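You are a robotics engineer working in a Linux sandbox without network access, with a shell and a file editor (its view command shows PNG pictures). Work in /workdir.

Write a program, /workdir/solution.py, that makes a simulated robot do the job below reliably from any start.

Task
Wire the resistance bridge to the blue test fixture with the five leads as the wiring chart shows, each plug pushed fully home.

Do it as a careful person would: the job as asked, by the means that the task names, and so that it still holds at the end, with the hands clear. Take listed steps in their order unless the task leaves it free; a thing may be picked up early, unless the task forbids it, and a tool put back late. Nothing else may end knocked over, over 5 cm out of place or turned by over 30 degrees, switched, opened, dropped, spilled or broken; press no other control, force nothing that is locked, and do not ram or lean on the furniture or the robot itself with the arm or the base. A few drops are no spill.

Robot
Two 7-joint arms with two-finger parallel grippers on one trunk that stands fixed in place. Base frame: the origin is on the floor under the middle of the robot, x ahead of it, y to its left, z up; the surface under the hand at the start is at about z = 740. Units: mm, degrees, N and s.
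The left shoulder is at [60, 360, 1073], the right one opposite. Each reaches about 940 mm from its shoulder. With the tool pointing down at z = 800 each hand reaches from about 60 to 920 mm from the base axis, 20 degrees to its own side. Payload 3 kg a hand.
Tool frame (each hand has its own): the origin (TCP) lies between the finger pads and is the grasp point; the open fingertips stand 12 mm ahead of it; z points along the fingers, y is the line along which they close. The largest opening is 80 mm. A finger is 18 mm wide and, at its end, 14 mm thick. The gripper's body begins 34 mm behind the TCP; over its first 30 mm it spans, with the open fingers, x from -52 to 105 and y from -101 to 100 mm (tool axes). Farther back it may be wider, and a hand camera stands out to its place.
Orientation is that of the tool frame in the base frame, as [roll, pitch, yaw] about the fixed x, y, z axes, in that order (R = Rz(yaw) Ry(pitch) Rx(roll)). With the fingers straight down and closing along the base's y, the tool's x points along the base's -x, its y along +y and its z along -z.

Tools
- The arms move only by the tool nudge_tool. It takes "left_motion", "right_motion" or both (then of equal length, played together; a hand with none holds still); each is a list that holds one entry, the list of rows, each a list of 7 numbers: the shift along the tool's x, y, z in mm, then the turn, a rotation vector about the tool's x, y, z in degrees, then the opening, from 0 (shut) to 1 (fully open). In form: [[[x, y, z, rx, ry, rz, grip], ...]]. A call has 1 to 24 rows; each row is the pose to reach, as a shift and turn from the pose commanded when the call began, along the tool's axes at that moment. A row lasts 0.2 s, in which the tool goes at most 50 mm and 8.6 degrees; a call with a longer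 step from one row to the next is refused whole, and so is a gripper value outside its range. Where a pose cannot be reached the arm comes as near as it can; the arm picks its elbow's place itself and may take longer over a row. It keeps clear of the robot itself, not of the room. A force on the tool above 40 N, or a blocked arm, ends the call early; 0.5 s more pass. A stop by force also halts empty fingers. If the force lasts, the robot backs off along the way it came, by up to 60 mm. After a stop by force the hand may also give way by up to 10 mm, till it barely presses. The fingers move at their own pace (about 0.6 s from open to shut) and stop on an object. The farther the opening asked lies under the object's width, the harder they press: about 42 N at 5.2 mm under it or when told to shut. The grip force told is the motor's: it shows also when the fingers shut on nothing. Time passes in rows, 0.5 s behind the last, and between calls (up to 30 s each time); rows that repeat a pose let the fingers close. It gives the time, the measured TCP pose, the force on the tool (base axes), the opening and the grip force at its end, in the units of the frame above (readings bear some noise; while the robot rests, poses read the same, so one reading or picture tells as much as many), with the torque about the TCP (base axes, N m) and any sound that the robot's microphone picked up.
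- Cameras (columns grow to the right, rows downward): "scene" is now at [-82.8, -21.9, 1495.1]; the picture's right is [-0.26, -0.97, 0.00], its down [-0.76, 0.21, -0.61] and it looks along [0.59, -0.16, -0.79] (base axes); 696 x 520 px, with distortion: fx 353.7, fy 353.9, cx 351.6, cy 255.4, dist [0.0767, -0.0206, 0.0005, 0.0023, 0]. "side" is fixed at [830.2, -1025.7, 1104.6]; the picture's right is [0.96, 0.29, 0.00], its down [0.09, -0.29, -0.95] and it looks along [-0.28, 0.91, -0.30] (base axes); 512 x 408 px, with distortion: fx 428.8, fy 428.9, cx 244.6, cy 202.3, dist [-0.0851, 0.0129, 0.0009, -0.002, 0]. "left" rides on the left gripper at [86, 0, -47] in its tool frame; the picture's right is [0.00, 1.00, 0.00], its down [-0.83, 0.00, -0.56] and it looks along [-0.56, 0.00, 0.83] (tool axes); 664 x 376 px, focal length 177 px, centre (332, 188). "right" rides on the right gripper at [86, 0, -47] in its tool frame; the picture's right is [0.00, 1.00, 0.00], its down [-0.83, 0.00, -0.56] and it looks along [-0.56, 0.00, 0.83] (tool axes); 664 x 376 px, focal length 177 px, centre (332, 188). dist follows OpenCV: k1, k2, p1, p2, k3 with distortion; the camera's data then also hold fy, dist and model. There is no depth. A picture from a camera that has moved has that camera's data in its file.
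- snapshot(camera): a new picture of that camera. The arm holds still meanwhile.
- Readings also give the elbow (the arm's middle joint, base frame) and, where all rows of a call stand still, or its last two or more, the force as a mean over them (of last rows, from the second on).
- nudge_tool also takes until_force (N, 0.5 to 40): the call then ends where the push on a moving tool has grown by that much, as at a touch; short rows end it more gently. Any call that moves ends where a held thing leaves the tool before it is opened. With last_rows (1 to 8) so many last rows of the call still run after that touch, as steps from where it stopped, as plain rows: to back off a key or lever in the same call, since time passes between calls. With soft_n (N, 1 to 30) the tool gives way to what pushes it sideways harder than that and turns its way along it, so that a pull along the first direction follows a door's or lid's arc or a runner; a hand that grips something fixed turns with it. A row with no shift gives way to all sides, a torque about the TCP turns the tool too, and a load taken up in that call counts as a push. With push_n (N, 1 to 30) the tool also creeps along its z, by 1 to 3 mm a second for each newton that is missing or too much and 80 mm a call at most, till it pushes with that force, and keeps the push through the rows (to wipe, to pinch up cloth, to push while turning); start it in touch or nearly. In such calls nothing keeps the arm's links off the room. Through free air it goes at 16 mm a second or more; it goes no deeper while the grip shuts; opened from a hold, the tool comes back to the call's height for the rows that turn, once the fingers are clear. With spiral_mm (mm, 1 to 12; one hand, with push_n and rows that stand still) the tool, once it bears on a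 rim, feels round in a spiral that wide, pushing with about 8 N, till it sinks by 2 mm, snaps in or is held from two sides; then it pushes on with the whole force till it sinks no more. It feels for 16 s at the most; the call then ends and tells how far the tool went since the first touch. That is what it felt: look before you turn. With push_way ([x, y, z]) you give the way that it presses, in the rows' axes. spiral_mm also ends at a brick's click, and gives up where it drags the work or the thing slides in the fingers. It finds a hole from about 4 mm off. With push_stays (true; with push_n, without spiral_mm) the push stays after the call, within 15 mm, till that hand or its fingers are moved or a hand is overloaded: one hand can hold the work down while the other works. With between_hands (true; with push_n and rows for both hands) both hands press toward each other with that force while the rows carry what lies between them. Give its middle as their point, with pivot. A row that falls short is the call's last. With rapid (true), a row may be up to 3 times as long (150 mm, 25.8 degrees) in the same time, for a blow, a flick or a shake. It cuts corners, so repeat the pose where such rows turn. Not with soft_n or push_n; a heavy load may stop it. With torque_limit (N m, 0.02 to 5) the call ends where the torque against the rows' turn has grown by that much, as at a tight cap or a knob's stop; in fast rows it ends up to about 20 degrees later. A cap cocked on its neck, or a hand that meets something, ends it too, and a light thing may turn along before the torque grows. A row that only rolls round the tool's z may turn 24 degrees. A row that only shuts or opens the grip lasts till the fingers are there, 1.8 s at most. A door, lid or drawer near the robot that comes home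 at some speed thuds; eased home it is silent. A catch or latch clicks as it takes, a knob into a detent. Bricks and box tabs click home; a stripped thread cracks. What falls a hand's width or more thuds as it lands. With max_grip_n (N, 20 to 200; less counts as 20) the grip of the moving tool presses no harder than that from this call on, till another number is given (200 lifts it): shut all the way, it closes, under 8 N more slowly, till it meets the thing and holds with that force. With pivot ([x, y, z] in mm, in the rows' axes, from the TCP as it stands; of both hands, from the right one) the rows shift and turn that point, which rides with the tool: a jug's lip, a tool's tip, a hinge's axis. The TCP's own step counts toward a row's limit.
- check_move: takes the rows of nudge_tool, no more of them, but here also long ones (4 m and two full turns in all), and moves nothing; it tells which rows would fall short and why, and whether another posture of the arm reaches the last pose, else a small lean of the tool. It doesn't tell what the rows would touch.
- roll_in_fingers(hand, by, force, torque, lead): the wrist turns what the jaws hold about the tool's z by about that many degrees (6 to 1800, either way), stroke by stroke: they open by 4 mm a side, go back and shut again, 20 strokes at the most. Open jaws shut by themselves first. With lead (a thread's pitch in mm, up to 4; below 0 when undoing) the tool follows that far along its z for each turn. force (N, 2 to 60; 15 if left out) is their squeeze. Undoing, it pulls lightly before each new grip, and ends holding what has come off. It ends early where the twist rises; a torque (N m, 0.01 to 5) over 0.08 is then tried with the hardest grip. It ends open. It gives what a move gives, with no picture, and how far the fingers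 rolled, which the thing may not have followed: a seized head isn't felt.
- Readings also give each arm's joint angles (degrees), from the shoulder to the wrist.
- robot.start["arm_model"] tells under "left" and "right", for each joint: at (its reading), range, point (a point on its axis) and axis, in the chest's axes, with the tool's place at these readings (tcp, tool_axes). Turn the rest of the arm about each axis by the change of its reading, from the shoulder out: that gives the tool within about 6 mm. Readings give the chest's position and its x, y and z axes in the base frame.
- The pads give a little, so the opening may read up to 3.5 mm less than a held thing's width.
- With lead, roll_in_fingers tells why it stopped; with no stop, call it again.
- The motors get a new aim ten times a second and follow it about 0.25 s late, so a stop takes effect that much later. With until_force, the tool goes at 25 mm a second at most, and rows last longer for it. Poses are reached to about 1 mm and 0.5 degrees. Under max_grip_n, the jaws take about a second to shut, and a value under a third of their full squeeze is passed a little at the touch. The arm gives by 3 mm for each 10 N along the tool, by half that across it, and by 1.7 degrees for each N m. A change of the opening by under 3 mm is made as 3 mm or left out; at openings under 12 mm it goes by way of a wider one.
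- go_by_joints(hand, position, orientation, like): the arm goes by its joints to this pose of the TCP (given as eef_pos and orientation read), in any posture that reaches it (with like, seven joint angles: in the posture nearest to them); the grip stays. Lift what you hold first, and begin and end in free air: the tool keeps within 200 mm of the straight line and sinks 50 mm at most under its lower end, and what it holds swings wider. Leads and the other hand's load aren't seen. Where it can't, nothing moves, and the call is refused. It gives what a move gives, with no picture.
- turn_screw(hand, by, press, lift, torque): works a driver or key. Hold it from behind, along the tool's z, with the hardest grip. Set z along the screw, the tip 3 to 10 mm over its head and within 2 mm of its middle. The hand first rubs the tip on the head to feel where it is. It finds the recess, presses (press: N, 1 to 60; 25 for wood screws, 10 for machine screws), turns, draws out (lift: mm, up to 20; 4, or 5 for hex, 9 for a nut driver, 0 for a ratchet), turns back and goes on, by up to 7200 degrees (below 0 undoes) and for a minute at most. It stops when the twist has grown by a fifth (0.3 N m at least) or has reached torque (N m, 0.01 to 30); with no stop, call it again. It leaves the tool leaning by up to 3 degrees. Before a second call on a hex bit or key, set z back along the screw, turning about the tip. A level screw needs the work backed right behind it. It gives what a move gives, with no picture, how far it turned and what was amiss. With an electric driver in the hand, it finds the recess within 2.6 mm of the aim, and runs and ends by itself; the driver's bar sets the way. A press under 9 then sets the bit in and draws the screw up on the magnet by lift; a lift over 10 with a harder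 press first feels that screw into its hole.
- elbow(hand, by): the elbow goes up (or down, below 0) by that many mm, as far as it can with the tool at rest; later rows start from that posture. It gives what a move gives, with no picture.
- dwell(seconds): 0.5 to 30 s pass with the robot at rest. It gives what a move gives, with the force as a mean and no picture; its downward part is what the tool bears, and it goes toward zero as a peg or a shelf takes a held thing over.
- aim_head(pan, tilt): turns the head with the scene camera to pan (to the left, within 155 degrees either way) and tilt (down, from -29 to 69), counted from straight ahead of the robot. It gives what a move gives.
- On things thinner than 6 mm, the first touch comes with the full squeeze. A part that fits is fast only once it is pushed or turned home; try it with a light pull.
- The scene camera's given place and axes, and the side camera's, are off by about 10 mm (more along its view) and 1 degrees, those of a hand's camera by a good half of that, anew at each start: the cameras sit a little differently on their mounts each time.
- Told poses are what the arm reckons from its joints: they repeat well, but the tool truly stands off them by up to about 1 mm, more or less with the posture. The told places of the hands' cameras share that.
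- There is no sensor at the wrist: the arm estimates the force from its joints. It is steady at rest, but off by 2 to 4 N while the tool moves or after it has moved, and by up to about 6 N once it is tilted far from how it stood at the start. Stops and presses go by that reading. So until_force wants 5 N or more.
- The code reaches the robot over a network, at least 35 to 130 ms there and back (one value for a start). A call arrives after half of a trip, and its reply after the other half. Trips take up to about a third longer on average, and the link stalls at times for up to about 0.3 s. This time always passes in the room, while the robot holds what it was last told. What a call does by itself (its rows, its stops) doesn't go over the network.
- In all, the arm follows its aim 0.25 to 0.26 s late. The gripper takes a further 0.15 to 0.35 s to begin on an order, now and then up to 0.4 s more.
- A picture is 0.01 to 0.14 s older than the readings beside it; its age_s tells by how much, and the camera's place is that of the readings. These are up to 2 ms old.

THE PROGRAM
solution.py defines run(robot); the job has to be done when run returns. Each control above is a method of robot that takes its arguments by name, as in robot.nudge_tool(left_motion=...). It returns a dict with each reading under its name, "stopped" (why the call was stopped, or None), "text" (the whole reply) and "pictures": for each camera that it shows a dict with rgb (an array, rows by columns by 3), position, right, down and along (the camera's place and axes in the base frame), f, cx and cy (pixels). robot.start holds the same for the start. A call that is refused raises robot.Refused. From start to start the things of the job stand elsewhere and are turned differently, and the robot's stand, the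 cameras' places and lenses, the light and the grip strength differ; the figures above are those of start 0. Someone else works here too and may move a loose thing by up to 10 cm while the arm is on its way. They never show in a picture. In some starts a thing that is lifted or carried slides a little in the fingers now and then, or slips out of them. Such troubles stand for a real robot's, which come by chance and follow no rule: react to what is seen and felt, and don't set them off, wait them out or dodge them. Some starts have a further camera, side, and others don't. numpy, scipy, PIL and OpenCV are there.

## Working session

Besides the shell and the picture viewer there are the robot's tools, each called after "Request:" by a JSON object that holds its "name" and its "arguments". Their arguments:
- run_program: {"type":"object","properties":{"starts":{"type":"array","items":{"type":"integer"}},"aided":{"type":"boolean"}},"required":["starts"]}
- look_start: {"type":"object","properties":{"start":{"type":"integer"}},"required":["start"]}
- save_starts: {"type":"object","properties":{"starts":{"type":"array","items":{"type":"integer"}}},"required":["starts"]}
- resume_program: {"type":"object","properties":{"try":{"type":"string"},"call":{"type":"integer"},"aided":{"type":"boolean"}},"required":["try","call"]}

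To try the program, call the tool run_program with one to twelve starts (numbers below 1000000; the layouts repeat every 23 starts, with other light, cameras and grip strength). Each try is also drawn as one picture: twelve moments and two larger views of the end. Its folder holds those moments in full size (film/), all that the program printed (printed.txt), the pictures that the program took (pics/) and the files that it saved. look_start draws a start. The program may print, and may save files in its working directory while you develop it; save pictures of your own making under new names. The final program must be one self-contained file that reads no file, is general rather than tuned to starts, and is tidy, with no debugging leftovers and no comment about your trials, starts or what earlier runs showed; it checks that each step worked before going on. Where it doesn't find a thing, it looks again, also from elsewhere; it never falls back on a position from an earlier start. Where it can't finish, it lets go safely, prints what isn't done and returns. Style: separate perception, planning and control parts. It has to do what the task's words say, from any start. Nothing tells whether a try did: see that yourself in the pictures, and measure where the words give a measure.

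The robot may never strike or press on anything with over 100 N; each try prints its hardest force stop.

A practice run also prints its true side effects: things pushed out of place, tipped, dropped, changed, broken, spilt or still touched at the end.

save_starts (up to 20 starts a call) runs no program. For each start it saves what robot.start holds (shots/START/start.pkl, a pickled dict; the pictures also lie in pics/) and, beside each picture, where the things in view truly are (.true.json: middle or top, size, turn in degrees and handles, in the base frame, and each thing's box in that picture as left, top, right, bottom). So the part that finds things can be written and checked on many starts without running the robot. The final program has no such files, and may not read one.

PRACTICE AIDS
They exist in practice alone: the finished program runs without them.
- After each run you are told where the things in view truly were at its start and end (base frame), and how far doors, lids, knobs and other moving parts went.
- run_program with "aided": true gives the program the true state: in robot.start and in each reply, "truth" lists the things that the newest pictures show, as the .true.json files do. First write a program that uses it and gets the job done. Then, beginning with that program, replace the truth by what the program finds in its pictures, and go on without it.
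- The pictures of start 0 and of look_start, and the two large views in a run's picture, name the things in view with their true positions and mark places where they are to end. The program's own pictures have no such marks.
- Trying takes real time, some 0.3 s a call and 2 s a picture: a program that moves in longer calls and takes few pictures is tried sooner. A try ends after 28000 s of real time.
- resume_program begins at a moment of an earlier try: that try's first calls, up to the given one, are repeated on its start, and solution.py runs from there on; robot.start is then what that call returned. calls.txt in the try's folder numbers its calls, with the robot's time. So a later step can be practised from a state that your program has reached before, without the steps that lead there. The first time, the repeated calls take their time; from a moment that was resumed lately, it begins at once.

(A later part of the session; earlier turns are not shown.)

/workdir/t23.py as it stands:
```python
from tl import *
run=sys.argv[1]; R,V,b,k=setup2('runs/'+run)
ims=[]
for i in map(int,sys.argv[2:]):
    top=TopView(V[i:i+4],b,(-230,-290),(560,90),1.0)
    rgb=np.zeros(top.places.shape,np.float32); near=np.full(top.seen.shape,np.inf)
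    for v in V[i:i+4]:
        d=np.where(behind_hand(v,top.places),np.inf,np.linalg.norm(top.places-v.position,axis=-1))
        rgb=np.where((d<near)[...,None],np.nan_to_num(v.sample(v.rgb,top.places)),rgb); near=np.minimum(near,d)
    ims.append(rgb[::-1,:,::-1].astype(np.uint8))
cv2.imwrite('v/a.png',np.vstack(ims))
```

View /workdir/v/a.png

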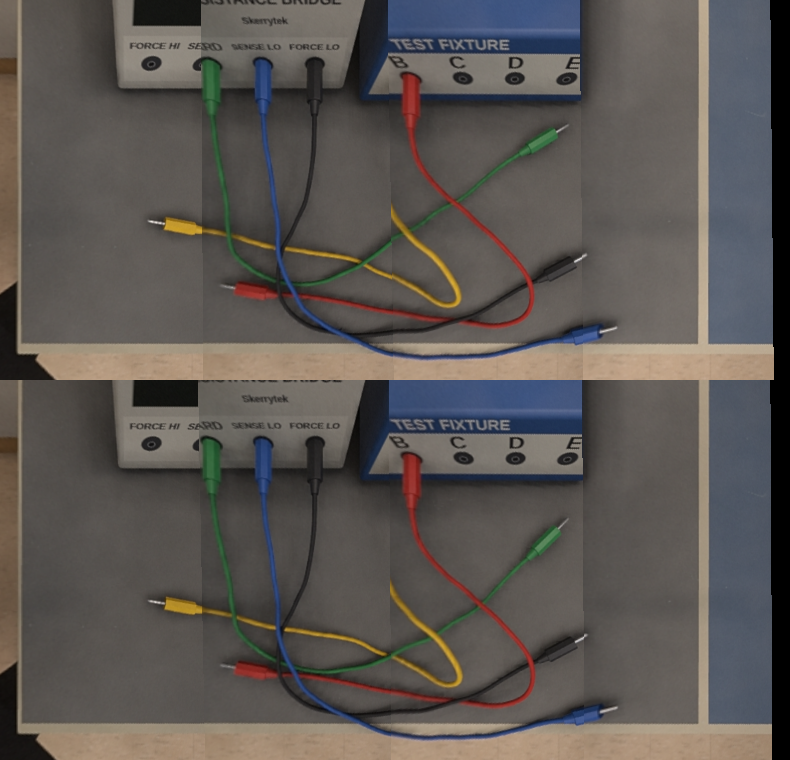

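```bash
cd /workdir && cp -r src src_026 && cat src/a_geometry.py src/b_sockets.py
```

```text
"""Wires the resistance bridge to the test fixture as the wiring chart shows.

The right hand does the work with its own camera.  Lengths are in mm, angles
in degrees, and all places are in the robot's base frame.
"""
import itertools
from dataclasses import dataclass, field, replace

import cv2
import numpy as np
from scipy import ndimage
from scipy.optimize import least_squares
from scipy.spatial import cKDTree
from scipy.spatial.transform import Rotation

# =============================================================================
# The things, and geometry
# =============================================================================

COLOURS = ("red", "yellow", "green", "blue", "black")
NOMINAL_TABLE = 740.0
SOCKET_HEIGHT = 40.0
SOCKET_PITCH = 42.0
SOCKET_RADIUS = 8.0
BRIDGE, FIXTURE = 0, 1
BOX_NAMES = ("bridge", "fixture")
PLUG_RADIUS = 6.5
PIN_TIP, BODY_FRONT, BODY_BACK, PLUG_END = 28.5, 10.5, -17.5, -28.5   # along a plug, from its middle
FOOT = (96.0, 16.0)     # the front feet of a box, to either side and inwards from its middle socket
WRIST_MIDDLE = 20.0
UP = np.array([0.0, 0.0, 1.0])


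class Unfinished(Exception):
    """The job can't be carried on."""


def unit(vector):
    vector = np.asarray(vector, float)
    return vector / np.linalg.norm(vector)


def direction(heading):
    angle = np.radians(heading)
    return np.stack([np.cos(angle), np.sin(angle), 0.0 * angle], axis=-1)


def heading_of(vector):
    return np.degrees(np.arctan2(vector[1], vector[0]))


def wrap(angle):
    return (angle + 180.0) % 360.0 - 180.0


def unwound(heading):
    """A heading as it lies within the range of the wrist."""
    return WRIST_MIDDLE + wrap(heading - WRIST_MIDDLE)


def turned(rotation_vector):
    return Rotation.from_rotvec(rotation_vector, degrees=True).as_matrix()


def hand_axes(heading, lean):
    """Tool axes with the camera behind and the fingers leaning towards the heading."""
    ahead, angle = direction(heading), np.radians(lean)
    z = ahead * np.sin(angle) - UP * np.cos(angle)
    x = -ahead * np.cos(angle) - UP * np.sin(angle)
    return np.column_stack([x, np.cross(z, x), z])


@dataclass
class Pose:
    """A place of the TCP, with the heading and lean of hand_axes."""
    position: np.ndarray
    heading: float
    lean: float

    @property
    def axes(self):
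        return hand_axes(self.heading, self.lean)

    def shifted(self, shift):
        return Pose(self.position + shift, self.heading, self.lean)

    def at_height(self, height):
        return self.shifted((height - self.position[2]) * UP)

    def towards(self, other, share):
        return Pose(self.position + share * (other.position - self.position),
                    self.heading + share * (other.heading - self.heading),
                    self.lean + share * (other.lean - self.lean))


@dataclass
class Panel:
    """A row of five sockets: its middle, and the heading that leads into them."""
    middle: np.ndarray
    heading: float

    @property
    def inward(self):
        return direction(self.heading)

    @property
    def right(self):
        return direction(self.heading - 90.0)

    def socket(self, index):
        return self.middle + (index - 2) * SOCKET_PITCH * self.right

    def point(self, right, inward, height):
        """A place given from the foot of the middle socket."""
        return self.middle + right * self.right + inward * self.inward + (height - SOCKET_HEIGHT) * UP

    def local(self, points):
        axes = np.column_stack([self.right, self.inward, UP])
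        return (np.asarray(points) - self.middle) @ axes + SOCKET_HEIGHT * UP


@dataclass
class Block:
    """An upright box, given by its limits in a panel's frame."""
    frame: Panel
    low: tuple
    high: tuple

    def distance(self, points):
        """Distance of points from the box, below 0 inside it."""
        local = self.frame.local(points)
        beyond = np.maximum(self.low - local, local - self.high)
        return np.linalg.norm(np.maximum(beyond, 0), axis=-1) + np.minimum(beyond.max(axis=-1), 0)

    def hides(self, eye, points):
        """Whether the box stands between the eye and each point."""
        start = self.frame.local(eye)
        rays = self.frame.local(points) - start + 1e-6
        near, far = (self.low - start) / rays, (self.high - start) / rays
        entry, leave = np.minimum(near, far).max(axis=-1), np.maximum(near, far).min(axis=-1)
        return (entry < leave) & (entry < 1) & (leave > 0)


@dataclass
class Plug:
    """A loose plug: its middle, the heading of its pin, how well it was seen, and how far its pin dips."""
    colour: str
    middle: np.ndarray
    heading: float
    score: float = 0.0
    dip: float = 0.0

    def along(self, distance):
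        angle = np.radians(self.dip)
        return self.middle + distance * (np.cos(angle) * direction(self.heading) - np.sin(angle) * UP)


@dataclass
class Bench:
    """What is known of the work place.  The frame is the bridge's front as first found."""
    frame: Panel
    panels: list
    white: np.ndarray = field(default_factory=lambda: np.ones(3))
    plugged: dict = field(default_factory=dict)

    @property
    def table(self):
        return self.frame.middle[2] - SOCKET_HEIGHT

    def boxes(self):
        return [Block(self.panels[BRIDGE], (-113, 0, 0), (113, 150, 105)),
                Block(self.panels[FIXTURE], (-116, 0, 0), (116, 150, 82))]

    def plugged_sockets(self, box):
        return [index for number, index in self.plugged if number == box]

    def seated_plugs(self, bottom=SOCKET_HEIGHT - 7):
        return [Block(self.panels[number], ((index - 2) * SOCKET_PITCH - 7, -42, bottom),
                      ((index - 2) * SOCKET_PITCH + 7, 0, SOCKET_HEIGHT + 7))
                for number, index in self.plugged]


# =============================================================================
# Perception: pictures, sockets and the camera's mount
# =============================================================================

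class Mount:
    """How the hand camera truly sits against its told place, in its own axes."""

    def __init__(self, turn=(0, 0, 0), shift=(0, 0, 0)):
        self.turn, self.shift = np.array(turn, float), np.array(shift, float)
        self.rotation = turned(self.turn)


class View:
    """A picture with the place of its camera."""

    def __init__(self, picture, mount, opening=80.0):
        self.opening = opening
        self.rgb = np.asarray(picture["rgb"], np.float32)
        self.grey = self.rgb.mean(axis=2)
        self.focal = float(picture["f"])
        self.centre = np.array([picture["cx"], picture["cy"]], float) - 0.5
        self.told_position = np.array(picture["position"], float)
        axes = np.column_stack([picture["right"], picture["down"], picture["along"]])
        self.told_axes = Rotation.from_matrix(axes).as_matrix()
        self.set_mount(mount)

    def set_mount(self, mount):
        self.position = self.told_position + self.told_axes @ mount.shift
        self.axes = self.told_axes @ mount.rotation

    def project(self, points):
        seen = (np.asarray(points) - self.position) @ self.axes
        depth = np.where(seen[..., 2:] > 1.0, seen[..., 2:], 1e-3)
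        return seen[..., :2] / depth * self.focal + self.centre

    def at_height(self, pixels, height):
        """Where the rays of these pixels meet a level plane; NaN if they don't."""
        flat = (np.asarray(pixels, float) - self.centre) / self.focal
        rays = np.concatenate([flat, np.ones_like(flat[..., :1])], axis=-1) @ self.axes.T
        with np.errstate(divide="ignore", invalid="ignore"):
            reach = (height - self.position[2]) / rays[..., 2:]
        return self.position + np.where(reach > 0, reach, np.nan) * rays

    def sample(self, image, points):
        """The image's values at a 2-D array of places; NaN outside the picture."""
        pixels = np.clip(self.project(points), -1e4, 1e4).astype(np.float32)
        return cv2.remap(image, pixels[..., 0], pixels[..., 1], cv2.INTER_LINEAR,
                         borderMode=cv2.BORDER_CONSTANT, borderValue=(np.nan,) * 3)


def dark_spots(view):
    """Pixels at the middles of small, compact dark patches on a light ground."""
    grey = cv2.GaussianBlur(view.grey, (0, 0), 0.6)
    ground = cv2.morphologyEx(grey, cv2.MORPH_CLOSE, np.ones((25, 25), np.uint8))
    spots = []
    for level in (0.55, 0.65, 0.75):
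        count, _, stats, middles = cv2.connectedComponentsWithStats((grey < level * ground).astype(np.uint8))
        for (_, _, width, height, area), middle in zip(stats[1:], middles[1:]):
            if 6 <= area <= 900 and area > 0.45 * width * height and max(width, height) < 3.5 * min(width, height):
                if all(np.hypot(*(middle - other)) > 2 for other in spots):
                    spots.append(middle)
    return np.array(spots).reshape(-1, 2)


def socket_outline(view, panel, index):
    """The pixel at the middle of a socket's dark disc near its expected place, or None."""
    angles = np.linspace(0, 2 * np.pi, 32, endpoint=False)
    spokes = np.column_stack([np.cos(angles), np.sin(angles)])
    radii = np.arange(5.0, 11.6, 0.25)
    plane = np.array([panel.right, UP])
    steps = np.arange(-18.0, 18.1, 0.5)
    grid = np.stack(np.meshgrid(steps, steps), axis=-1)
    patch = view.sample(view.grey, panel.socket(index) + grid @ plane)
    if not np.isfinite(patch).all():
        return None
    inner = np.hypot(*grid[14:-14, 14:-14].transpose(2, 0, 1))
    template = np.clip(inner - SOCKET_RADIUS + 0.5, 0, 1).astype(np.float32)
    match = cv2.matchTemplate(patch, template, cv2.TM_CCOEFF_NORMED, mask=(inner <= 11).astype(np.float32))
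    row, column = np.unravel_index(np.nanargmax(match), match.shape)
    middle = np.array([column - 14, row - 14]) * 0.5
    for _ in range(2):
        rays = view.sample(view.grey, panel.socket(index) + (middle + spokes[:, None] * radii[:, None]) @ plane)
        dark, light = np.median(rays[:, :4]), np.median(rays[:, -6:])
        if not dark < 0.7 * light:
            return None
        edge = radii[0] - 0.125 + 0.25 * np.clip((light - rays) / (light - dark), 0, 1).sum(axis=1)
        clean = (np.abs(rays[:, -6:].mean(axis=1) - light) < 0.3 * (light - dark)) & (rays[:, 0] < (dark + light) / 2)
        if clean.sum() < 24:
            return None
        terms = np.column_stack([spokes, np.ones(len(spokes))])[clean]
        fit = np.linalg.lstsq(terms, edge[clean], rcond=None)[0]
        middle = middle + fit[:2]
    if abs(fit[2] - SOCKET_RADIUS) > 1.3 or np.std(terms @ fit - edge[clean]) > 0.6:
        return None
    return view.project(panel.socket(index) + middle @ plane)


def sight_sockets(view, panel):
    """The sockets of a panel that a picture shows plainly, as (index, pixel)."""
    if (panel.middle - view.position) @ panel.inward < 30:
        return []
    found = [(index, socket_outline(view, panel, index)) for index in range(5)]
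    return [(index, pixel) for index, pixel in found if pixel is not None]


def find_panels(view, table):
    """All rows of five sockets in a picture."""
    places = view.at_height(dark_spots(view), table + SOCKET_HEIGHT)
    places = places[np.linalg.norm(places - view.position, axis=1) < 800]
    if len(places) < 5:
        return []
    tree, rows = cKDTree(places), []
    for first, last in tree.query_pairs(4.5 * SOCKET_PITCH):
        span = places[last] - places[first]
        if np.linalg.norm(span) < 3.6 * SOCKET_PITCH:
            continue
        misses, members = tree.query(places[first] + np.outer(np.arange(5) / 4, span))
        if misses.max() > 4.0:
            continue
        panel = Panel(places[members].mean(axis=0), heading_of(span) + 90.0)
        if (panel.middle - view.position) @ panel.inward < 0:
            panel.heading = wrap(panel.heading + 180.0)
        rows.append((len(sight_sockets(view, panel)), -misses.sum(), panel))
    panels = []
    for plain, _, panel in sorted(rows, key=lambda row: row[:2], reverse=True):
        if plain >= 3 and all(np.linalg.norm(panel.middle - other.middle) > 150 for other in panels):
            panels.append(panel)
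    return panels


def calibrate(views, panels, mount):
    """Fits the camera's mount and the panels to the sockets that several views show."""
    for view in views:
        view.set_mount(mount)
    sightings = [(view, number, index, pixel) for view in views for number, panel in enumerate(panels)
                 for index, pixel in sight_sockets(view, panel)]

    def unpack(values):
        rows = values[7:].reshape(-1, 3)
        return (Mount(values[:3], values[3:6]),
                [Panel(np.array([x, y, values[6]]), heading) for x, y, heading in rows])

    def errors(values):
        trial, rows = unpack(values)
        for view in views:
            view.set_mount(trial)
        misses = [view.project(rows[number].socket(index)) - pixel for view, number, index, pixel in sightings]
        return np.concatenate(misses + [0.2 * values[:3], 0.04 * values[3:6]])

    guess = np.concatenate([mount.turn, mount.shift, [panels[0].middle[2]]]
                           + [[*panel.middle[:2], panel.heading] for panel in panels])
    fit = least_squares(errors, guess, loss="soft_l1", f_scale=0.5)
    return (*unpack(fit.x), errors(fit.x)[:-6].reshape(-1, 2))



def median_colour(view, places):
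    return np.nanmedian(view.sample(view.rgb, places).reshape(-1, 3), axis=0)


def blueness(view, panel):
    """How blue the case is above a row of sockets."""
    red, _, blue = median_colour(view, panel.point(np.arange(-100.0, 100.0)[None, :, None], 10.0, 78.0))
    return (blue - red) / (blue + red)


def mat_colour(view, frame):
    """The light's tint, from the grey mat in front of the panels."""
    colour = median_colour(view, frame.point(np.arange(-250.0, 250.0, 5.0)[None, :, None],
                                             np.arange(-200.0, -60.0, 5.0)[:, None, None], 0.0))
    return colour / colour.mean()
```

```bash
cd /workdir && cat src/c_leads.py
```

```text
# =============================================================================
# Perception: leads and plugs
# =============================================================================

def ramp(values, low, high):
    return np.clip((values - low) / (high - low), 0.0, 1.0)


def colour_shares(rgb):
    """How much each pixel of a white-balanced image looks like each bright lead."""
    red, green, blue = np.moveaxis(rgb / (rgb.max(axis=-1, keepdims=True) + 6.0), -1, 0)
    return {"red": ramp(red - np.maximum(green, blue), 0.2, 0.45),
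            "yellow": ramp(np.minimum(red, green) - blue, 0.24, 0.44),
            "green": ramp(green - np.maximum(red, blue), 0.08, 0.24),
            "blue": ramp(blue - red, 0.32, 0.5)}


def behind_hand(view, points):
    """Whether points are out of the picture or may be hidden by the fingers."""
    column, row = np.moveaxis(view.project(points) - view.centre, -1, 0)
    reach = (view.opening / 2 + 14) * 1.8 + 20 + 1.1 * (row - 42)
    return (row > 140) | (row < -186) | (np.abs(column) > 330) | ((row > 42) & (np.abs(column) < reach))


class TopView:
    """A patch of the table seen from straight above, pieced together from views."""

    def __init__(self, views, bench, low, high, step):
        self.views, self.frame, self.low, self.step = views, bench.frame, np.array(low, float), step
        self.eye = views[0].position if len(views) == 1 else None
        right, inward = np.meshgrid(*(np.arange(a, b, step) for a, b in zip(low, high)))
        self.places = self.frame.point(right[..., None], inward[..., None], PLUG_RADIUS - 1.0)
        nearest = np.full(right.shape, np.inf)
        self.shares = {name: np.zeros(right.shape, np.float32) for name in COLOURS + ("pin",)}
        for view in views:
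            hidden = behind_hand(view, self.places)
            for block in bench.boxes() + bench.seated_plugs():
                hidden |= Block(block.frame, np.subtract(block.low, 2), np.add(block.high, 2)).hides(
                    view.position, self.places)
            distance = np.where(hidden, np.inf, np.linalg.norm(self.places - view.position, axis=-1))
            rgb = np.nan_to_num(view.sample(view.rgb, self.places)) / bench.white.astype(np.float32)
            for name, share in self.classify(rgb, hidden).items():
                np.copyto(self.shares[name], share, where=distance < nearest, casting="unsafe")
            nearest = np.minimum(nearest, distance)
        self.seen = np.isfinite(nearest)

    def disc(self, width):
        size = 2 * int(width / self.step / 2) + 1
        return cv2.getStructuringElement(cv2.MORPH_ELLIPSE, (size, size))

    def classify(self, rgb, hidden):
        rgb = cv2.GaussianBlur(rgb, (0, 0), 0.6 / self.step) + 1.0
        shares = colour_shares(rgb)
        lightest, darkest = rgb.max(axis=-1), rgb.min(axis=-1)
        other = hidden | (sum(shares.values()) > 0.3)
        mat = np.where(other, np.median(lightest[~other]), lightest)
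        ground = cv2.medianBlur(np.clip(mat, 1, 255).astype(np.uint8), 2 * int(25 / self.step) + 1)
        shares["black"] = np.clip(np.log(ground / lightest) / 0.35, -0.2, 2.0)
        light, long = np.clip(np.log(darkest / ground) / 0.5, -0.4, 1.5), np.ones((1, int(35 / self.step)), np.uint8)
        edges = np.maximum(*(cv2.morphologyEx(light, cv2.MORPH_OPEN, line) for line in (long, long.T)))
        shares["pin"] = light - np.maximum(edges, 0)
        return shares

    def pixels(self, points):
        """Where points show.  With a single view, their height counts."""
        if self.eye is not None:
            rays = points - self.eye
            points = self.eye + rays * (self.places[0, 0, 2] - self.eye[2]) / rays[..., 2:]
        return (self.frame.local(points)[..., :2] - self.low) / self.step

    def value(self, image, points):
        column, row = np.moveaxis(self.pixels(points), -1, 0)
        return ndimage.map_coordinates(image, [row, column], order=1)

    def pin_mask(self):
        share = self.shares["pin"]
        return (cv2.morphologyEx(share, cv2.MORPH_TOPHAT, self.disc(8)) > 0.4) & (share > 0.15)

    def lead_mask(self, colour):
        """Where a lead of this colour shows.  Black must stand out from shadows."""
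        share = self.shares[colour]
        if colour == "black":
            share = cv2.morphologyEx(share, cv2.MORPH_TOPHAT, self.disc(17))
        return cv2.morphologyEx((share > 0.6).astype(np.uint8), cv2.MORPH_OPEN, self.disc(2.5)) > 0


# What tells a plug from above.  Each cue is a strip that has to stand out against one or two
# others; a strip is (back, front, from, to) along and across the plug.
PLUG_CUES = (
    ("lead", (-16, 9, 3.5, 6), [(-16, 9, 8, 10)]),
    ("lead", (-16, 9, -6, -3.5), [(-16, 9, -10, -8)]),
    ("lead", (5, 9, -5, 5), [(12, 16, -5, 5)]),
    ("lead", (-16.5, -12, -6, 6), [(-29, -23, 5, 7), (-29, -23, -7, -5)]),
    ("lead", (-40, -22, -1, 1), [(-40, -26, 5, 7), (-40, -26, -7, -5)]),
    ("pin", (12.5, 26, -0.8, 0.8), [(12.5, 26, 3.5, 5.5), (12.5, 26, -5.5, -3.5)]),
)


def plug_scores(top, colour, middles, headings, dips=0.0):
    """How much it looks as if a plug lay at each of these poses, from 0 to 1."""
    dips = np.radians(dips + 0.0 * headings)[:, None]
    axes = np.cos(dips) * direction(headings) - np.sin(dips) * UP
    sides = np.cross(axes, -UP if top.eye is None else middles - top.eye)
    origins = top.pixels(middles)
    lengthwise, crosswise = (top.pixels(middles + way / np.linalg.norm(way, axis=1, keepdims=True)) - origins
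                             for way in (axes, sides))
    maps = np.stack([origins, lengthwise, crosswise], axis=-1).transpose(1, 0, 2).astype(np.float32)

    def mean(image, strip):
        along, across = np.meshgrid(np.linspace(*strip[:2], 5), np.linspace(*strip[2:], 4))
        columns, rows = maps @ np.array([np.ones(along.size), along.ravel(), across.ravel()], np.float32)
        return cv2.remap(image, columns, rows, cv2.INTER_LINEAR).mean(axis=1)

    logs = []
    for kind, strip, others in PLUG_CUES:
        image = top.shares[colour if kind == "lead" else kind]
        contrasts = [mean(image, strip) - mean(image, other) for other in others]
        contrast = np.min(contrasts, axis=0)
        if kind == "lead":
            contrast = (contrast + np.mean(contrasts, axis=0)) / 2
        logs.append(np.log(0.04 + np.tanh(1.3 * np.maximum(contrast, 0))))
    return np.exp(np.mean(logs, axis=0))


def refine_plug(tops, plug):
    """The best pose near that of the plug, with its score.  Two views also give its height and dip."""
    near, lifts = range(-3, 4), range(-3, 4) if len(tops) > 1 else [0]
    grid = np.array(list(itertools.product((-2, 0, 2), near, near, lifts, lifts)), float)
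    for size in (1.0, 1.0, 0.5, 0.3, 0.15):
        steps = size * grid * [1.5, 0.7, 2.0, 1.0, 3.5]
        middles = plug.along(steps[:, :1]) + steps[:, 1:2] * direction(plug.heading + 90) + steps[:, 3:4] * UP
        headings, dips = plug.heading + steps[:, 2], plug.dip + steps[:, 4]
        scores = np.mean([plug_scores(top, plug.colour, middles, headings, dips) for top in tops], axis=0)
        best = np.argmax(scores)
        plug = Plug(plug.colour, middles[best], wrap(headings[best]), float(scores[best]), dips[best])
    return plug


def resting(plug, table):
    """A plug's pose from two views, brought in line with how a plug can lie.

    Its shadow and its drooping cable make the back of a plug look low, most of all a black one.
    """
    bias, doubt = (6.0, 3.5) if plug.colour == "black" else (1.8, 2.2)
    dip = plug.dip + bias if abs(plug.dip + bias) > doubt else 0.0
    height = table + PLUG_RADIUS + (BODY_FRONT if dip > 0 else BODY_BACK) * np.sin(np.radians(dip))
    on_cable = plug.middle[2] > height + 2.8
    return replace(plug, middle=plug.middle if on_cable else np.append(plug.middle[:2], height), dip=dip)


def guesses_by_body(top, colour, count):
    """Coarse matches for a plug, searched wherever its colour is thick."""
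    stride = max(1, round(2.0 / top.step))
    body = cv2.GaussianBlur(top.shares[colour], (0, 0), 4.0 / top.step)[::stride, ::stride]
    seeds = top.places[::stride, ::stride][body > (0.3 if colour == "black" else 0.6)][:30000] + UP
    if len(seeds) == 0:
        return
    headings = np.arange(0.0, 360.0, 10.0)
    scores = np.array([plug_scores(top, colour, seeds, np.full(len(seeds), heading)) for heading in headings])
    best = scores.max(axis=0)
    for _ in range(count):
        peak = np.argmax(best)
        if best[peak] > 0.1:
            yield Plug(colour, seeds[peak], headings[np.argmax(scores[:, peak])])
        best[np.linalg.norm(seeds - seeds[peak], axis=1) < 25] = 0


def guesses_by_pin(top, colour):
    """A plug at either end of each bright streak that could be a pin."""
    _, labels = cv2.connectedComponents(top.pin_mask().astype(np.uint8))
    for label in np.nonzero(np.bincount(labels.ravel())[1:] * top.step ** 2 > 18)[0] + 1:
        places = top.places[labels == label]
        middle = places.mean(axis=0)
        axis = np.linalg.svd(places - middle, full_matrices=False)[2][0]
        if 8 < np.ptp(places @ axis) < 24:
            for way in (axis, -axis):
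                yield Plug(colour, middle - (PIN_TIP + BODY_FRONT) / 2 * way + UP, heading_of(way))


def find_plugs(top, colour, count):
    """The best few matches for a loose plug of this colour, best first."""
    guesses = itertools.chain(guesses_by_body(top, colour, count + 3), guesses_by_pin(top, colour))
    plugs = []
    for plug in sorted((refine_plug([top], guess) for guess in guesses), key=lambda plug: -plug.score):
        if all(np.linalg.norm(plug.middle - better.middle) > 18 for better in plugs):
            plugs.append(plug)
    return plugs[:count]


def trace_cable(top, plug, length=420.0, stride=10.0):
    """Points along the cable, from the plug's end on."""
    share = cv2.GaussianBlur(top.lead_mask(plug.colour).astype(np.float32), (0, 0), 1.5 / top.step)
    bends = np.arange(-24.0, 24.1, 3.0)
    paths = plug.along(PLUG_END)[None, None]
    headings, scores = np.array([plug.heading + 180.0]), np.zeros(1)
    for _ in range(int(length / stride)):
        turns = (headings[:, None] + bends).ravel()
        parents = np.repeat(np.arange(len(paths)), len(bends))
        steps = stride * direction(turns)
        probes = paths[parents, -1][:, None] + steps[:, None] * np.array([0.33, 0.67, 1.0])[:, None]
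        gains = scores[parents] + top.value(share, probes).mean(axis=1) - np.tile((bends / 35) ** 2, len(paths))
        order = np.argsort(-gains)
        cells = np.round(np.column_stack([probes[order, -1, :2] / 1.5, turns[order] / 8]))
        keep = order[np.sort(np.unique(cells, axis=0, return_index=True)[1])[:120]]
        paths = np.concatenate([paths[parents[keep]], probes[keep, -1:]], axis=1)
        headings, scores = turns[keep], gains[keep]
    return paths[0]


def shows_at(top, colour, places):
    return top.value(cv2.dilate(top.lead_mask(colour).astype(np.float32), top.disc(5)), places) > 0.5


def cable_end(top, other):
    """Follows a cable from its other plug to where it is last seen, and gives the way back from there."""
    path = trace_cable(top, other, 480.0)
    runs = np.nonzero(np.convolve(shows_at(top, other.colour, path), np.ones(3), "valid") == 3)[0]
    return path[:runs[-1] + 3][::-1] if len(runs) else None


def lead_bulk(top):
    """Where each lead lies: 1 for its cable and 4 for a plug."""
    def graded(mask):
        _, labels, stats, _ = cv2.connectedComponentsWithStats(cv2.morphologyEx(mask, cv2.MORPH_OPEN, top.disc(9)))
        plugs = (labels > 0) & (stats[labels, cv2.CC_STAT_AREA] * top.step ** 2 > 150)
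        return (mask + 3 * plugs).astype(np.float32)

    bulk = {name: graded(top.lead_mask(name).astype(np.uint8)) for name in COLOURS[:4]}
    casters = np.sqrt(sum(bulk.values())) + 2.0 * top.pin_mask() + 6.0 * ~top.seen
    shadow = cv2.GaussianBlur(casters.astype(np.float32), (0, 0), 4.5 / top.step)
    dark = cv2.morphologyEx(top.shares["black"] - 1.3 * shadow, cv2.MORPH_TOPHAT, top.disc(31))
    dark = ((dark > 0.85) & (top.shares["black"] > 1.0) & (shadow < 1.0)).astype(np.uint8)
    dark &= cv2.erode(top.seen.astype(np.uint8), top.disc(56))
    dark = cv2.morphologyEx(dark, cv2.MORPH_CLOSE, top.disc(8)) | (top.lead_mask("black") & (shadow < 0.05))
    bulk["black"] = graded(cv2.morphologyEx(dark, cv2.MORPH_OPEN, top.disc(2.5)))
    return bulk


def lead_clutter(top, colour):
    """What the leads of other colours put in the way of the fingers."""
    bulk, pins = lead_bulk(top), top.pin_mask()
    clutter = np.max([bulk[name] for name in COLOURS if name != colour], axis=0)
    _, labels = cv2.connectedComponents(pins.astype(np.uint8))
    touching = np.isin(labels, labels[cv2.dilate(clutter, top.disc(9)) > 1])
    return np.maximum(clutter, 2 * (pins & touching & (cv2.dilate(clutter, top.disc(46)) > 1)), dtype=np.float32)


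def bright_colour(rgb):
    """The bright colour that most of these white-balanced pixels have, or None."""
    shares = {name: share.mean() for name, share in colour_shares(np.nan_to_num(rgb)).items()}
    return max(shares, key=shares.get) if max(shares.values()) > 0.45 else None


def seated_colour(view, bench, box, index):
    """The colour of the plug in a socket, or None, from a picture of the panel from in front and above."""
    panel, right = bench.panels[box], (index - 2) * SOCKET_PITCH
    body = view.sample(view.rgb, panel.point(right + np.arange(-3.0, 3.1)[None, :, None],
                                             np.arange(-26.0, -14.0)[:, None, None], SOCKET_HEIGHT))
    paper = median_colour(view, panel.point(np.arange(-100.0, 100.0)[None, :, None], 0.0, 48.0))
    return bright_colour(body / bench.white) or ("black" if np.median(body) < 0.5 * paper.mean() else None)


def seated_length(view, panel, index):
    """How far a plug's body stands out of its socket, from a picture taken from above."""
    right, eye = (index - 2) * SOCKET_PITCH, panel.local(view.position)
    widening = np.hypot(1.0, (eye[0] - right) / (eye[2] - SOCKET_HEIGHT))
    lengths, shares = np.arange(20.0, 52.0, 0.5), []

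    def strip(offset):
        rights = right + widening * (offset + np.array([-0.5, 0.0, 0.5]))
        places = panel.point(rights[None, :, None], -lengths[:, None, None], SOCKET_HEIGHT)
        return view.sample(view.rgb, places).mean(axis=1)

    for side in (-1, 1):
        flank, ground = strip(5.0 * side), strip(10.0 * side)
        body = flank[:8].mean(axis=0) - ground
        shares.append(np.clip(((flank - ground) * body).sum(axis=1) / ((body ** 2).sum(axis=1) + 1), 0, 1))
    return lengths[np.argmax(np.cumsum(np.min(shares, axis=0) - 0.6))]


def held_colour(view, bench, hand, back):
    """The colour of the plug between the fingers, given the place of its body's back."""
    steps = np.arange(-3.0, 3.1, 0.5)
    places = back + steps[None, :, None] * hand.axes[:, 1] + steps[:, None, None] * UP
    return bright_colour(view.sample(view.rgb, places) / bench.white) or "black"


def hangs_on_fingers(before, after):
    """Whether anything beyond the fingertips has moved while the fingers opened between two pictures."""
    column, row = before.centre.astype(int)
    old, new = (cv2.GaussianBlur(view.rgb, (0, 0), 1.0)[row - 60:row + 34, column - 130:column + 130]
                for view in (before, after))
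    near = np.ones((5, 5), np.uint8)
    change = np.maximum(new - cv2.dilate(old, near), cv2.erode(old, near) - new).max(axis=-1)
    log('    hangs', (change > 0.2 * np.median(old)).sum())
    return (change > 0.2 * np.median(old)).sum() > 60


def likeliest_ends(top, plugs, count):
    """Of several matches for a plug, those that look best and have a long cable behind them."""
    def merit(plug):
        mask = cv2.dilate(top.lead_mask(plug.colour).astype(np.float32), top.disc(3))
        return plug.score + 0.3 * top.value(mask, trace_cable(top, plug, 150.0)).mean()
    return sorted(plugs, key=merit, reverse=True)[:count]
```

```bash
cd /workdir && cat src/d_print.py src/n_scout.py
```

```text
# =============================================================================
# Perception: the print on the panels, and the wiring chart
# =============================================================================

def blur_within(image, mask, sigma):
    weight = cv2.GaussianBlur(mask.astype(np.float32), (0, 0), sigma)
    return cv2.GaussianBlur(np.where(mask, image, 0).astype(np.float32), (0, 0), sigma) / (weight + 1e-4)


def ink_of(grey, size):
    """How much darker than the paper around it each pixel is."""
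    grey = cv2.GaussianBlur(np.nan_to_num(grey), (0, 0), 1.0) + 1.0
    return 1.0 - grey / cv2.morphologyEx(grey, cv2.MORPH_CLOSE, np.ones((size, size), np.uint8))


def lettering(ink):
    """The word in a patch of ink, brought to a standard size for comparison."""
    weights = ramp(ink, 0.35 * ink.max(), 0.6 * ink.max() + 1e-6) + 1e-9
    grids = []
    for axis, count in ((1, 20), (0, 48)):
        profile = weights.sum(axis=axis)
        first, last = np.interp([0.02, 0.98], np.cumsum(profile) / profile.sum(), np.arange(len(profile)) + 0.5)
        margin = (last - first) / count * 3
        grids.append(np.linspace(first - margin, last + margin, count))
    word = cv2.GaussianBlur(ndimage.map_coordinates(ink, np.meshgrid(*grids, indexing="ij"), order=1), (0, 0), 0.8)
    return (word - word.mean()).ravel() / (word.std() * np.sqrt(word.size) + 1e-6)


class Face:
    """The print on a panel: the sockets' labels, and a pattern to find the panel again by."""

    HALF_WIDTH = 108.0
    HEIGHTS = np.arange(27.0, 67.0)

    def __init__(self, view, panel, label_heights):
        self.pattern, _ = self.strip(view, panel, 0.0)
        rights, heights = np.arange(-20.5, 20.6, 0.25), np.arange(*label_heights[::-1], -0.25)
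        self.labels = [lettering(ink_of(view.sample(view.grey, panel.point(
            (index - 2) * SOCKET_PITCH + rights[None, :, None], 0.0, heights[:, None, None])), 31))
            for index in range(5)]

    def strip(self, view, panel, margin):
        """The fine detail of a panel's print, seen square on at 1 mm a pixel, and where it shows."""
        rights = np.arange(-self.HALF_WIDTH - margin, self.HALF_WIDTH + margin + 0.5)
        places = panel.point(rights[None, :, None], 0.0, self.HEIGHTS[:, None, None])
        rgb = np.nan_to_num(view.sample(view.rgb, places)) + 1.0
        plain = ~behind_hand(view, places) & (rgb.min(axis=-1) > 0.55 * rgb.max(axis=-1))
        grey = rgb.mean(axis=-1)
        detail = blur_within(grey, plain, 1.0) / (blur_within(grey, plain, 5.0) + 1.0) - 1.0
        return np.where(plain, np.clip(detail, -0.3, 0.3), 0.0).astype(np.float32), plain.astype(np.float32)

    def uncovered(self, plugged):
        """The part of the pattern that plugs in these sockets leave in view."""
        sockets = np.round(np.arange(-self.HALF_WIDTH, self.HALF_WIDTH + 0.5) / SOCKET_PITCH).clip(-2, 2) + 2
        return ~(np.isin(sockets, plugged) & (self.HEIGHTS[:, None] < SOCKET_HEIGHT + 11))

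    def match(self, view, panel, margin, uncovered):
        """The panel shifted along its row to where the pattern fits best, after the score."""
        strip, plain = self.strip(view, panel, margin)
        pattern = self.pattern * uncovered
        overlap, seen, own = (cv2.matchTemplate(image, weights, cv2.TM_CCORR)[0] for image, weights in (
            (strip, pattern), (strip ** 2, uncovered.astype(np.float32)), (plain, pattern ** 2)))
        floor = 0.1 * (pattern ** 2).sum()
        scores = overlap / np.sqrt((seen + floor) * (own + floor))
        scores -= 0.04 * ramp(np.abs(np.arange(len(scores)) - margin), 15, 30)
        peak = int(np.argmax(scores[1:-1])) + 1
        before, top, after = scores[peak - 1:peak + 2]
        shift = peak - margin + np.clip((before - after) / (2 * (before - 2 * top + after) - 1e-9), -1, 1)
        return float(top), Panel(panel.middle + shift * panel.right, panel.heading)

    def locate(self, view, panel, reach, plugged):
        """The score and pose of the best match within about that many mm before or behind the known pose."""
        step, count, margin, uncovered = 3.5, int(reach / 3.5), 110, self.uncovered(plugged)
        while step > 0.4:
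            trials = [Panel(panel.middle + depth * step * panel.inward, panel.heading + twist * step * 0.7)
                      for depth in range(-count, count + 1) for twist in range(-min(count, 12), min(count, 12) + 1)]
            score, panel = max((self.match(view, trial, margin, uncovered) for trial in trials),
                               key=lambda pair: pair[0])
            step, count, margin = step / 2, 1, 8
        return score, panel


def chart_bars(rgb, colour):
    """The ends of each possible bar of this colour on light paper; its thin middle may not show."""
    labels, _ = ndimage.label(colour_shares(rgb)[colour] > 0.2)
    paper, pieces, bars = rgb.min(axis=-1), [], []
    for label, (rows, columns) in enumerate(ndimage.find_objects(labels), 1):
        around = paper[max(rows.start - 6, 0):rows.stop + 6, max(columns.start - 6, 0):columns.stop + 6]
        if (labels[rows, columns] == label).sum() > 30 and np.median(around) > 0.75 * np.percentile(paper, 80):
            pieces.append(np.argwhere(labels == label))
    for pair in itertools.combinations_with_replacement(pieces, 2):
        rows, columns = np.concatenate(pair).T
        if max(45, 2.5 * np.ptp(rows)) < np.ptp(columns) < 150:
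            ends = np.array([columns.min() - 0.5, columns.max() + 0.5])
            bars.append(np.column_stack([ends, np.polyval(np.polyfit(columns, rows, 1), ends)]))
    return bars[:5]


def chart_frame(rgb):
    """The chart's colours from the top down, and the map from (share of a bar, row) to pixels."""
    bright, fits = COLOURS[:4], []
    for bars in itertools.product(*(chart_bars(rgb, colour) for colour in bright)):
        order = np.argsort([bar[:, 1].mean() for bar in bars])
        pixels = np.concatenate([bars[k] for k in order])
        for black in range(5):
            places = np.array([[end, row] for row in range(5) if row != black for end in (0, 1)], float)
            frame = cv2.findHomography(places, pixels)[0]
            if frame is None:
                continue
            error = np.abs(cv2.perspectiveTransform(places[None], frame)[0] - pixels).max()
            column, row = cv2.perspectiveTransform(np.array([[[0.1, black], [0.9, black]]]), frame)[0].T
            shade = ndimage.map_coordinates(rgb.max(axis=-1), [row, column], order=1, cval=255).max()
            names = [bright[k] for k in order]
            if error < 2.5:
                fits.append((shade + 20 * error, names[:black] + ["black"] + names[black:], frame))
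    return min(fits, key=lambda fit: fit[0])[1:] if fits else (None, None)


def read_chart(view, bench, faces):
    """For each colour its socket on the bridge and on the fixture; None if that isn't plain."""
    upright = cv2.GaussianBlur(view.rgb[::-1, ::-1] / bench.white.astype(np.float32), (0, 0), 0.6)
    colours, frame = chart_frame(upright)
    if colours is None:
        return None
    sockets = []
    for face, shares in zip(faces, (np.linspace(-0.76, -0.04, 180), np.linspace(1.06, 1.44, 110))):
        words = []
        for row in range(5):
            places = np.stack(np.meshgrid(shares, np.linspace(row - 0.48, row + 0.48, 60)), axis=-1)
            pixels = cv2.perspectiveTransform(places, frame).astype(np.float32)
            words.append(lettering(ink_of(cv2.remap(upright.mean(axis=-1), pixels, None, cv2.INTER_CUBIC), 51)))
        likeness = np.array(words) @ np.array(face.labels).T
        ranked = sorted(itertools.permutations(range(5)), key=lambda order: -likeness[range(5), order].sum())
        best, second = likeness[range(5), ranked[0]], likeness[range(5), ranked[1]]
        if best.min() < 0.7 or best.sum() - second.sum() < 0.1:
            return None
        sockets.append(ranked[0])
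    return dict(zip(colours, zip(*sockets)))

# =============================================================================
# Control: looking
# =============================================================================

CAMERA = np.array([86.0, 0.0, -47.0])
SEARCH_POSES = [Pose(np.array([x, y, NOMINAL_TABLE + 250.0]), heading, 20.0) for x, y, heading in (
    (450, -150, 20), (450, 0, 20), (400, -300, 45), (450, -150, -20), (400, 150, -10), (450, 100, 55))]
LABEL_HEIGHTS = ((49.5, 62.0), (49.0, 64.0))
FRONT_VIEW, FURTHER_VIEWS = (0, -165, 165), ((0, -250, 190), (-100, -220, 180), (100, -220, 180))
PLAIN_MATCH, SURE_MATCH, FAR_MOVE = 0.55, 0.66, 12.0
PLAIN_PLUG = {colour: 0.62 if colour == "black" else 0.5 for colour in COLOURS}


class Scout:
    """Takes the hand's camera round the bench and keeps what is known of it up to date."""

    def __init__(self, arm):
        self.arm, self.mount = arm, Mount()
        self.bench, self.faces = None, []

    def view(self):
        return View(self.arm.picture(), self.mount, self.arm.opening)

    def look(self, frame, place, turn, lean):
        """A picture with the camera at a place in a panel's frame."""
        heading = unwound(frame.heading + turn)
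        pose = within_reach(Pose(frame.point(*place) - hand_axes(heading, lean) @ CAMERA, heading, lean))
        for lost in (False, True):
            self.arm.keep_posture(lost)
            if self.arm.go(pose):
                break
        return self.view()

    def look_down(self, right, inward):
        """A picture of the table around a place in the bench's frame."""
        return self.look(self.bench.frame, (right + 25, min(inward, -45), 185), 90, -10)

    def search(self):
        """Looks about till one picture shows both rows of sockets; gives the bridge's first."""
        for pose in SEARCH_POSES:
            self.arm.go(pose)
            for row in find_panels(self.view(), NOMINAL_TABLE):
                for right in (0, 130, -130):
                    view = self.look(row, (right, -200, 170), 0, 15)
                    panels = find_panels(view, NOMINAL_TABLE)
                    if len(panels) == 2:
                        return view, sorted(panels, key=lambda panel: blueness(view, panel))
        raise Unfinished("the bridge and the fixture weren't found")

    def survey(self):
        """Measures the camera's mount and both panels."""
        first, panels = self.search()
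        between = Panel((panels[0].middle + panels[1].middle) / 2, panels[BRIDGE].heading)
        views = [first, self.look(between, (10, -170, 150), -40, 10), self.look(between, (0, -130, 190), 0, -20),
                 self.look(between, (0, -160, 150), 45, 10)]
        fronts = [self.look(panel, (0, -140, 118), 0, 30) for panel in panels]
        for _ in range(3):
            self.mount, panels, misses = calibrate(views + fronts, panels, self.mount)
        if len(misses) < 20 or np.median(np.abs(misses)) > 0.8:
            raise Unfinished("the sockets couldn't be measured")
        self.bench = Bench(panels[BRIDGE], panels, mat_colour(views[2], between))
        self.faces = [Face(*seen) for seen in zip(fronts, panels, LABEL_HEIGHTS)]

    def chart(self):
        """Reads the wiring chart, from further places if need be."""
        for place in ((130, -40, 380), (70, -60, 400), (190, -60, 400), (130, -120, 330)):
            wiring = read_chart(self.look(self.bench.frame, place, 0, 36), self.bench, self.faces)
            if wiring:
                return wiring
        raise Unfinished("the wiring chart couldn't be read")

    def follow(self, view, box, proof=PLAIN_MATCH):
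        """Notes where a picture shows a box to stand; gives how far it has moved, or None if it isn't seen.

        A move is only believed if the match is as good as the proof asked for.
        """
        known, face, plugged = self.bench.panels[box], self.faces[box], self.bench.plugged_sockets(box)
        score, panel = face.locate(view, known, 8, plugged)
        if score < SURE_MATCH:
            score, panel = max((score, panel), face.locate(view, known, 110, plugged), key=lambda pair: pair[0])
        aside, inward, _ = known.local(panel.middle)
        log('    follow', box, '%.2f' % score, known.local(panel.middle)[:2], '%.1f' % (panel.heading - known.heading))
        moved = abs(aside) > 1.5 or abs(inward) > 3.0 or abs(panel.heading - known.heading) > 2.0
        if score < (proof if moved else PLAIN_MATCH):
            return None
        if moved:
            self.bench.panels[box] = panel
        return np.hypot(aside, inward)

    def face_box(self, box):
        """A picture of a box's panel from in front, wherever the box now stands."""
        places = [FRONT_VIEW] + list(FURTHER_VIEWS)
        for _ in range(8):
            view = self.look(self.bench.panels[box], places[0], 0, 20)
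            moved = self.follow(view, box)
            if moved is not None and moved < FAR_MOVE and places[0] == FRONT_VIEW:
                return view
            places = places[1:] + places[:1] if moved is None else [FRONT_VIEW] + list(FURTHER_VIEWS)
        raise Unfinished(f"the {BOX_NAMES[box]} wasn't found again")

    def find_boxes(self):
        for box in (FIXTURE, BRIDGE):
            self.face_box(box)

    def strip(self, views):
        """The whole strip of table in front of the boxes."""
        return TopView(views, self.bench, (-230, -290), (560, 90), 1.25)

    def overview(self):
        rights = sorted((-130, 60, 250, 440), reverse=self.bench.frame.local(self.arm.position)[0] > 150)
        return self.strip([self.look_down(right, -110) for right in rights])

    def around(self, view, place, reach):
        right, inward, _ = self.bench.frame.local(place)
        return TopView([view], self.bench, (right - reach, max(inward - reach, -320)),
                       (right + reach, inward + reach), 1.0)

    def close_up(self, colour, place):
        """The table around a place, and the plug of this colour that lies there, if any."""
        for _ in range(2):
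            top = self.around(self.look_down(*self.bench.frame.local(place)[:2]), place, 125)
            plug = next((plug for plug in find_plugs(top, colour, 1) if plug.score > PLAIN_PLUG[colour]), None)
            if plug is None or np.linalg.norm((plug.middle - place)[:2]) < 50:
                break
            place = plug.middle
        return top, plug

    def measure(self, top, plug):
        """The plug with its height and dip, from a second picture taken from its side."""
        frame = self.bench.frame
        side = min(direction(plug.heading + 90), direction(plug.heading - 90), key=lambda way: way @ frame.inward)
        right, inward, _ = frame.local(plug.along(-25) + 130 * side)
        view = self.look(frame, (right, inward, 185), plug.heading - frame.heading, -10)
        aside = self.around(view, plug.middle, 70)
        measured = refine_plug([top, aside], plug)
        log('   measure %.2f -> %.2f dip %.1f lift %.1f' % (plug.score, measured.score, measured.dip, measured.middle[2] - plug.middle[2]), (measured.middle - plug.middle)[:2])
        return resting(measured, self.bench.table) if measured.score > 0.8 * plug.score else plug

    def seated(self, box):
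        """The colour of the plug in each socket of a box, or None."""
        view = self.face_box(box)
        return [seated_colour(view, self.bench, box, index) for index in range(5)]

    def protrusions(self, box):
        """How much further than the others each of a box's five plugs stands out."""
        panel = self.bench.panels[box]
        view = self.look(panel, (0, -90, 195), 0, 0)
        lengths = np.array([seated_length(view, panel, index) for index in range(5)])
        log('   lengths', lengths)
        return lengths - np.median(lengths)
```

```bash
cd /workdir && cat sl.sh; grep -E "^#|MISHAP|^   (plug|insert|shift|rake)|rescue" runs/026_start161/log.txt | cut -c1-130 | sed -n 1,140p
```

```text
#!/bin/bash
# short log
grep -vE '^      (push|posture)|^    down' runs/$1/log.txt | cut -c1-110 | sed -E 's/the (.*) lead to socket (.) of the (.).* t=/\1 \3\2 t=/; s/array//g; s/ False//; s/ None//; s/  +/ /g; s/\[ /[/g; s/(took [0-9.]+) \[.* (.*)\]/\1 z\2/; s/it sank and bears a/sank/; s/(rock \S+) \[\S+ (\S+) \S+ ?\] \S+/\1:\2/; s/(measure .*) \[.*/\1/; s/s far as the arm can: //; s/beh 10 //; s/ op [0-9]+//; s/ aim .*//; s/[()]//g' | tr '\n' '|' | sed 's/|#/\n#/g; s/| /|/g; s/ |/|/g'; echo
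#p12 c33 the black lead to socket 5 of the bridge t=41
   plug (array([ -45.5, -123.9]), 123, '0.82')
   shift 3.6 beh -20 hd 123 lean 0 op 16 [ -65.1 -119.9] (array([ -80.6, -109. ]), 123)
#p19 c64 the black lead to socket 5 of the bridge t=89
   plug (array([ -67.4, -115.4]), 119, '0.88')
   insert 1.0 beh 10 hd 118 lean 26 op 25 [ -57.8 -118.2] None
#p28 c118 the yellow lead to socket 1 of the fixture t=168
   plug (array([370.3, -98.9]), -24, '0.90')
   shift 4.7 beh 58 hd -21 lean 0 op 16 [ 316.1 -120.8] (array([ 314.2, -194.8]), -59)
#p35 c152 the yellow lead to socket 1 of the fixture t=226
   plug (array([ 371.9, -203.5]), -53, '0.90')
   shift 4.8 beh 38 hd 129 lean 0 op 16 [ 333.7 -198.4] (array([ 340.8, -125.5]), 141)
#p42 c183 the yellow lead to socket 1 of the fixture t=274
   plug (array([ 375.2, -108.2]), -21, '0.90')
   shift 4.7 beh -20 hd -6 lean 12 op 17 [ 393.6 -100.2] (array([ 390.4, -213.8]), -58)
#p51 c221 the yellow lead to socket 1 of the fixture t=347
   plug (array([ 369.8, -209.7]), -55, '0.91')
   insert 0.0 beh 10 hd -55 lean 26 op 25 [ 360.4 -208. ] None
#p60 c260 the blue lead to socket 4 of the bridge t=415
   plug (array([ -79.8, -226.4]), 132, '0.86')
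   insert 0.0 beh 10 hd 132 lean 26 op 25 [ -69.8 -226.7] None
#p69 c312 the red lead to socket 2 of the fixture t=492
   plug (array([ 361.1, -163.9]), -39, '0.90')
   shift 3.2 beh -20 hd -39 lean 0 op 16 [ 381.  -161.9] (array([ 382.9, -194.9]), -50)
#p78 c350 the red lead to socket 2 of the fixture t=561
   plug (array([ 366.8, -197.7]), -62, '0.89')
   shift 2.6 beh -5 hd -62 lean 0 op 22 [ 371.6 -199.2] (array([ 376. , -128.9]), -44)
#p85 c381 the red lead to socket 2 of the fixture t=620
   plug (array([ 373.9, -128.2]), -40, '0.91')
   insert 2.4 beh 13 hd -40 lean 26 op 25 [ 361.6 -129.3] None
   MISHAP the lead is caught
#p95 c419 the red lead to socket 2 of the fixture t=681
   plug (array([ 381., -134.]), -42, '0.90')
   insert 4.3 beh 10 hd -22 lean 26 op 32 [ 371.5 -134.6] None
#p104 c464 the green lead to socket 3 of the bridge t=758
   plug (array([-94.9, -26.1]), 132, '0.88')
   MISHAP there is no way to take it just now
#p113 c484 the green lead to socket 3 of the bridge t=784
   plug (array([-94.9, -26.1]), 132, '0.89')
   MISHAP there is no way to take it just now
#p122 c505 the green lead to socket 3 of the bridge t=815
   plug (array([-94.9, -26. ]), 132, '0.88')
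   MISHAP there is no way to take it just now
#p131 c526 the blue lead to socket 3 of the fixture t=845
   plug (array([ 357.3, -243.2]), -29, '0.90')
   insert 0.0 beh 10 hd -29 lean 26 op 25 [ 348.6 -245.5] None
rescue before the yellow lead to socket 2 of the bridge
#p140 c578 the green lead to socket 3 of the bridge t=923
   plug (array([-94.5, -26. ]), 132, '0.88')
   MISHAP there is no way to take it just now
rescue before the yellow lead to socket 2 of the bridge
#p149 c599 the green lead to socket 3 of the bridge t=951
   plug (array([-94.7, -26. ]), 132, '0.88')
   MISHAP there is no way to take it just now
rescue before the yellow lead to socket 2 of the bridge
#p158 c620 the green lead to socket 3 of the bridge t=982
   plug (array([-95.1, -26.1]), 132, '0.88')
   MISHAP there is no way to take it just now
rescue before the yellow lead to socket 2 of the bridge
#p167 c640 the green lead to socket 3 of the bridge t=1011
   plug (array([-95., -26.]), 132, '0.88')
   MISHAP there is no way to take it just now
rescue before the yellow lead to socket 2 of the bridge
#p176 c661 the black lead to socket 4 of the fixture t=1041
   plug None
   MISHAP there is no way to take it just now
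rescue before the yellow lead to socket 2 of the bridge
#p185 c682 the black lead to socket 4 of the fixture t=1071
   plug None
   MISHAP there is no way to take it just now
rescue before the yellow lead to socket 2 of the bridge
#p194 c702 the black lead to socket 4 of the fixture t=1100
   plug None
   MISHAP there is no way to take it just now
rescue before the yellow lead to socket 2 of the bridge
#p203 c723 the black lead to socket 4 of the fixture t=1130
   plug None
   shift 13.0 beh 258 hd -8 lean 0 op 16 [ 217.4 -188.3] (array([ 231.7, -158.8]), -73)
   MISHAP the fingers shut on nothing
#p212 c754 the yellow lead to socket 2 of the bridge t=1177
   plug (array([ -72.8, -157.6]), 78, '0.84')
   shift 2.2 beh -5 hd 78 lean 0 op 22 [ -75.5 -153.4] (array([ -65., -134.]), 98)
#p221 c792 the yellow lead to socket 2 of the bridge t=1241
   plug (array([ -63.1, -138.6]), 86, '0.83')
   insert 0.0 beh 10 hd 86 lean 26 op 25 [ -56.1 -146.3] None
#p230 c846 the red lead to socket 1 of the bridge t=1322
   plug (array([ -89.9, -182.6]), 116, '0.87')
   insert 0.0 beh 10 hd 116 lean 26 op 25 [ -80.4 -185.7] None
#p239 c887 the green lead to socket 5 of the fixture t=1386
   plug (array([420.1, -54.6]), -48, '0.91')
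   insert 0.7 beh 10 hd -58 lean 9 op 28 [411. -54.] None
#p248 c922 the black lead to socket 4 of the fixture t=1451
   plug None
   shift 7.0 beh 138 hd 28 lean 0 op 16 [ 233.6 -128. ] (array([ 233.7, -150.8]), -52)
#p255 c954 the black lead to socket 4 of the fixture t=1506
   plug (array([ 332.6, -138.9]), -93, '0.90')
   insert 0.2 beh 10 hd -92 lean 12 op 25 [ 326.8 -133.3] None
#p266 c1021 the green lead to socket 3 of the bridge t=1626
   plug (array([ 62.1, -71.9]), 93, '0.87')
   insert 3.7 beh 7 hd 83 lean 26 op 23 [ 67.3 -76.6] None
```

```bash
cd /workdir && python t23.py 026_start161 100 244
```

```text
(no output)
```

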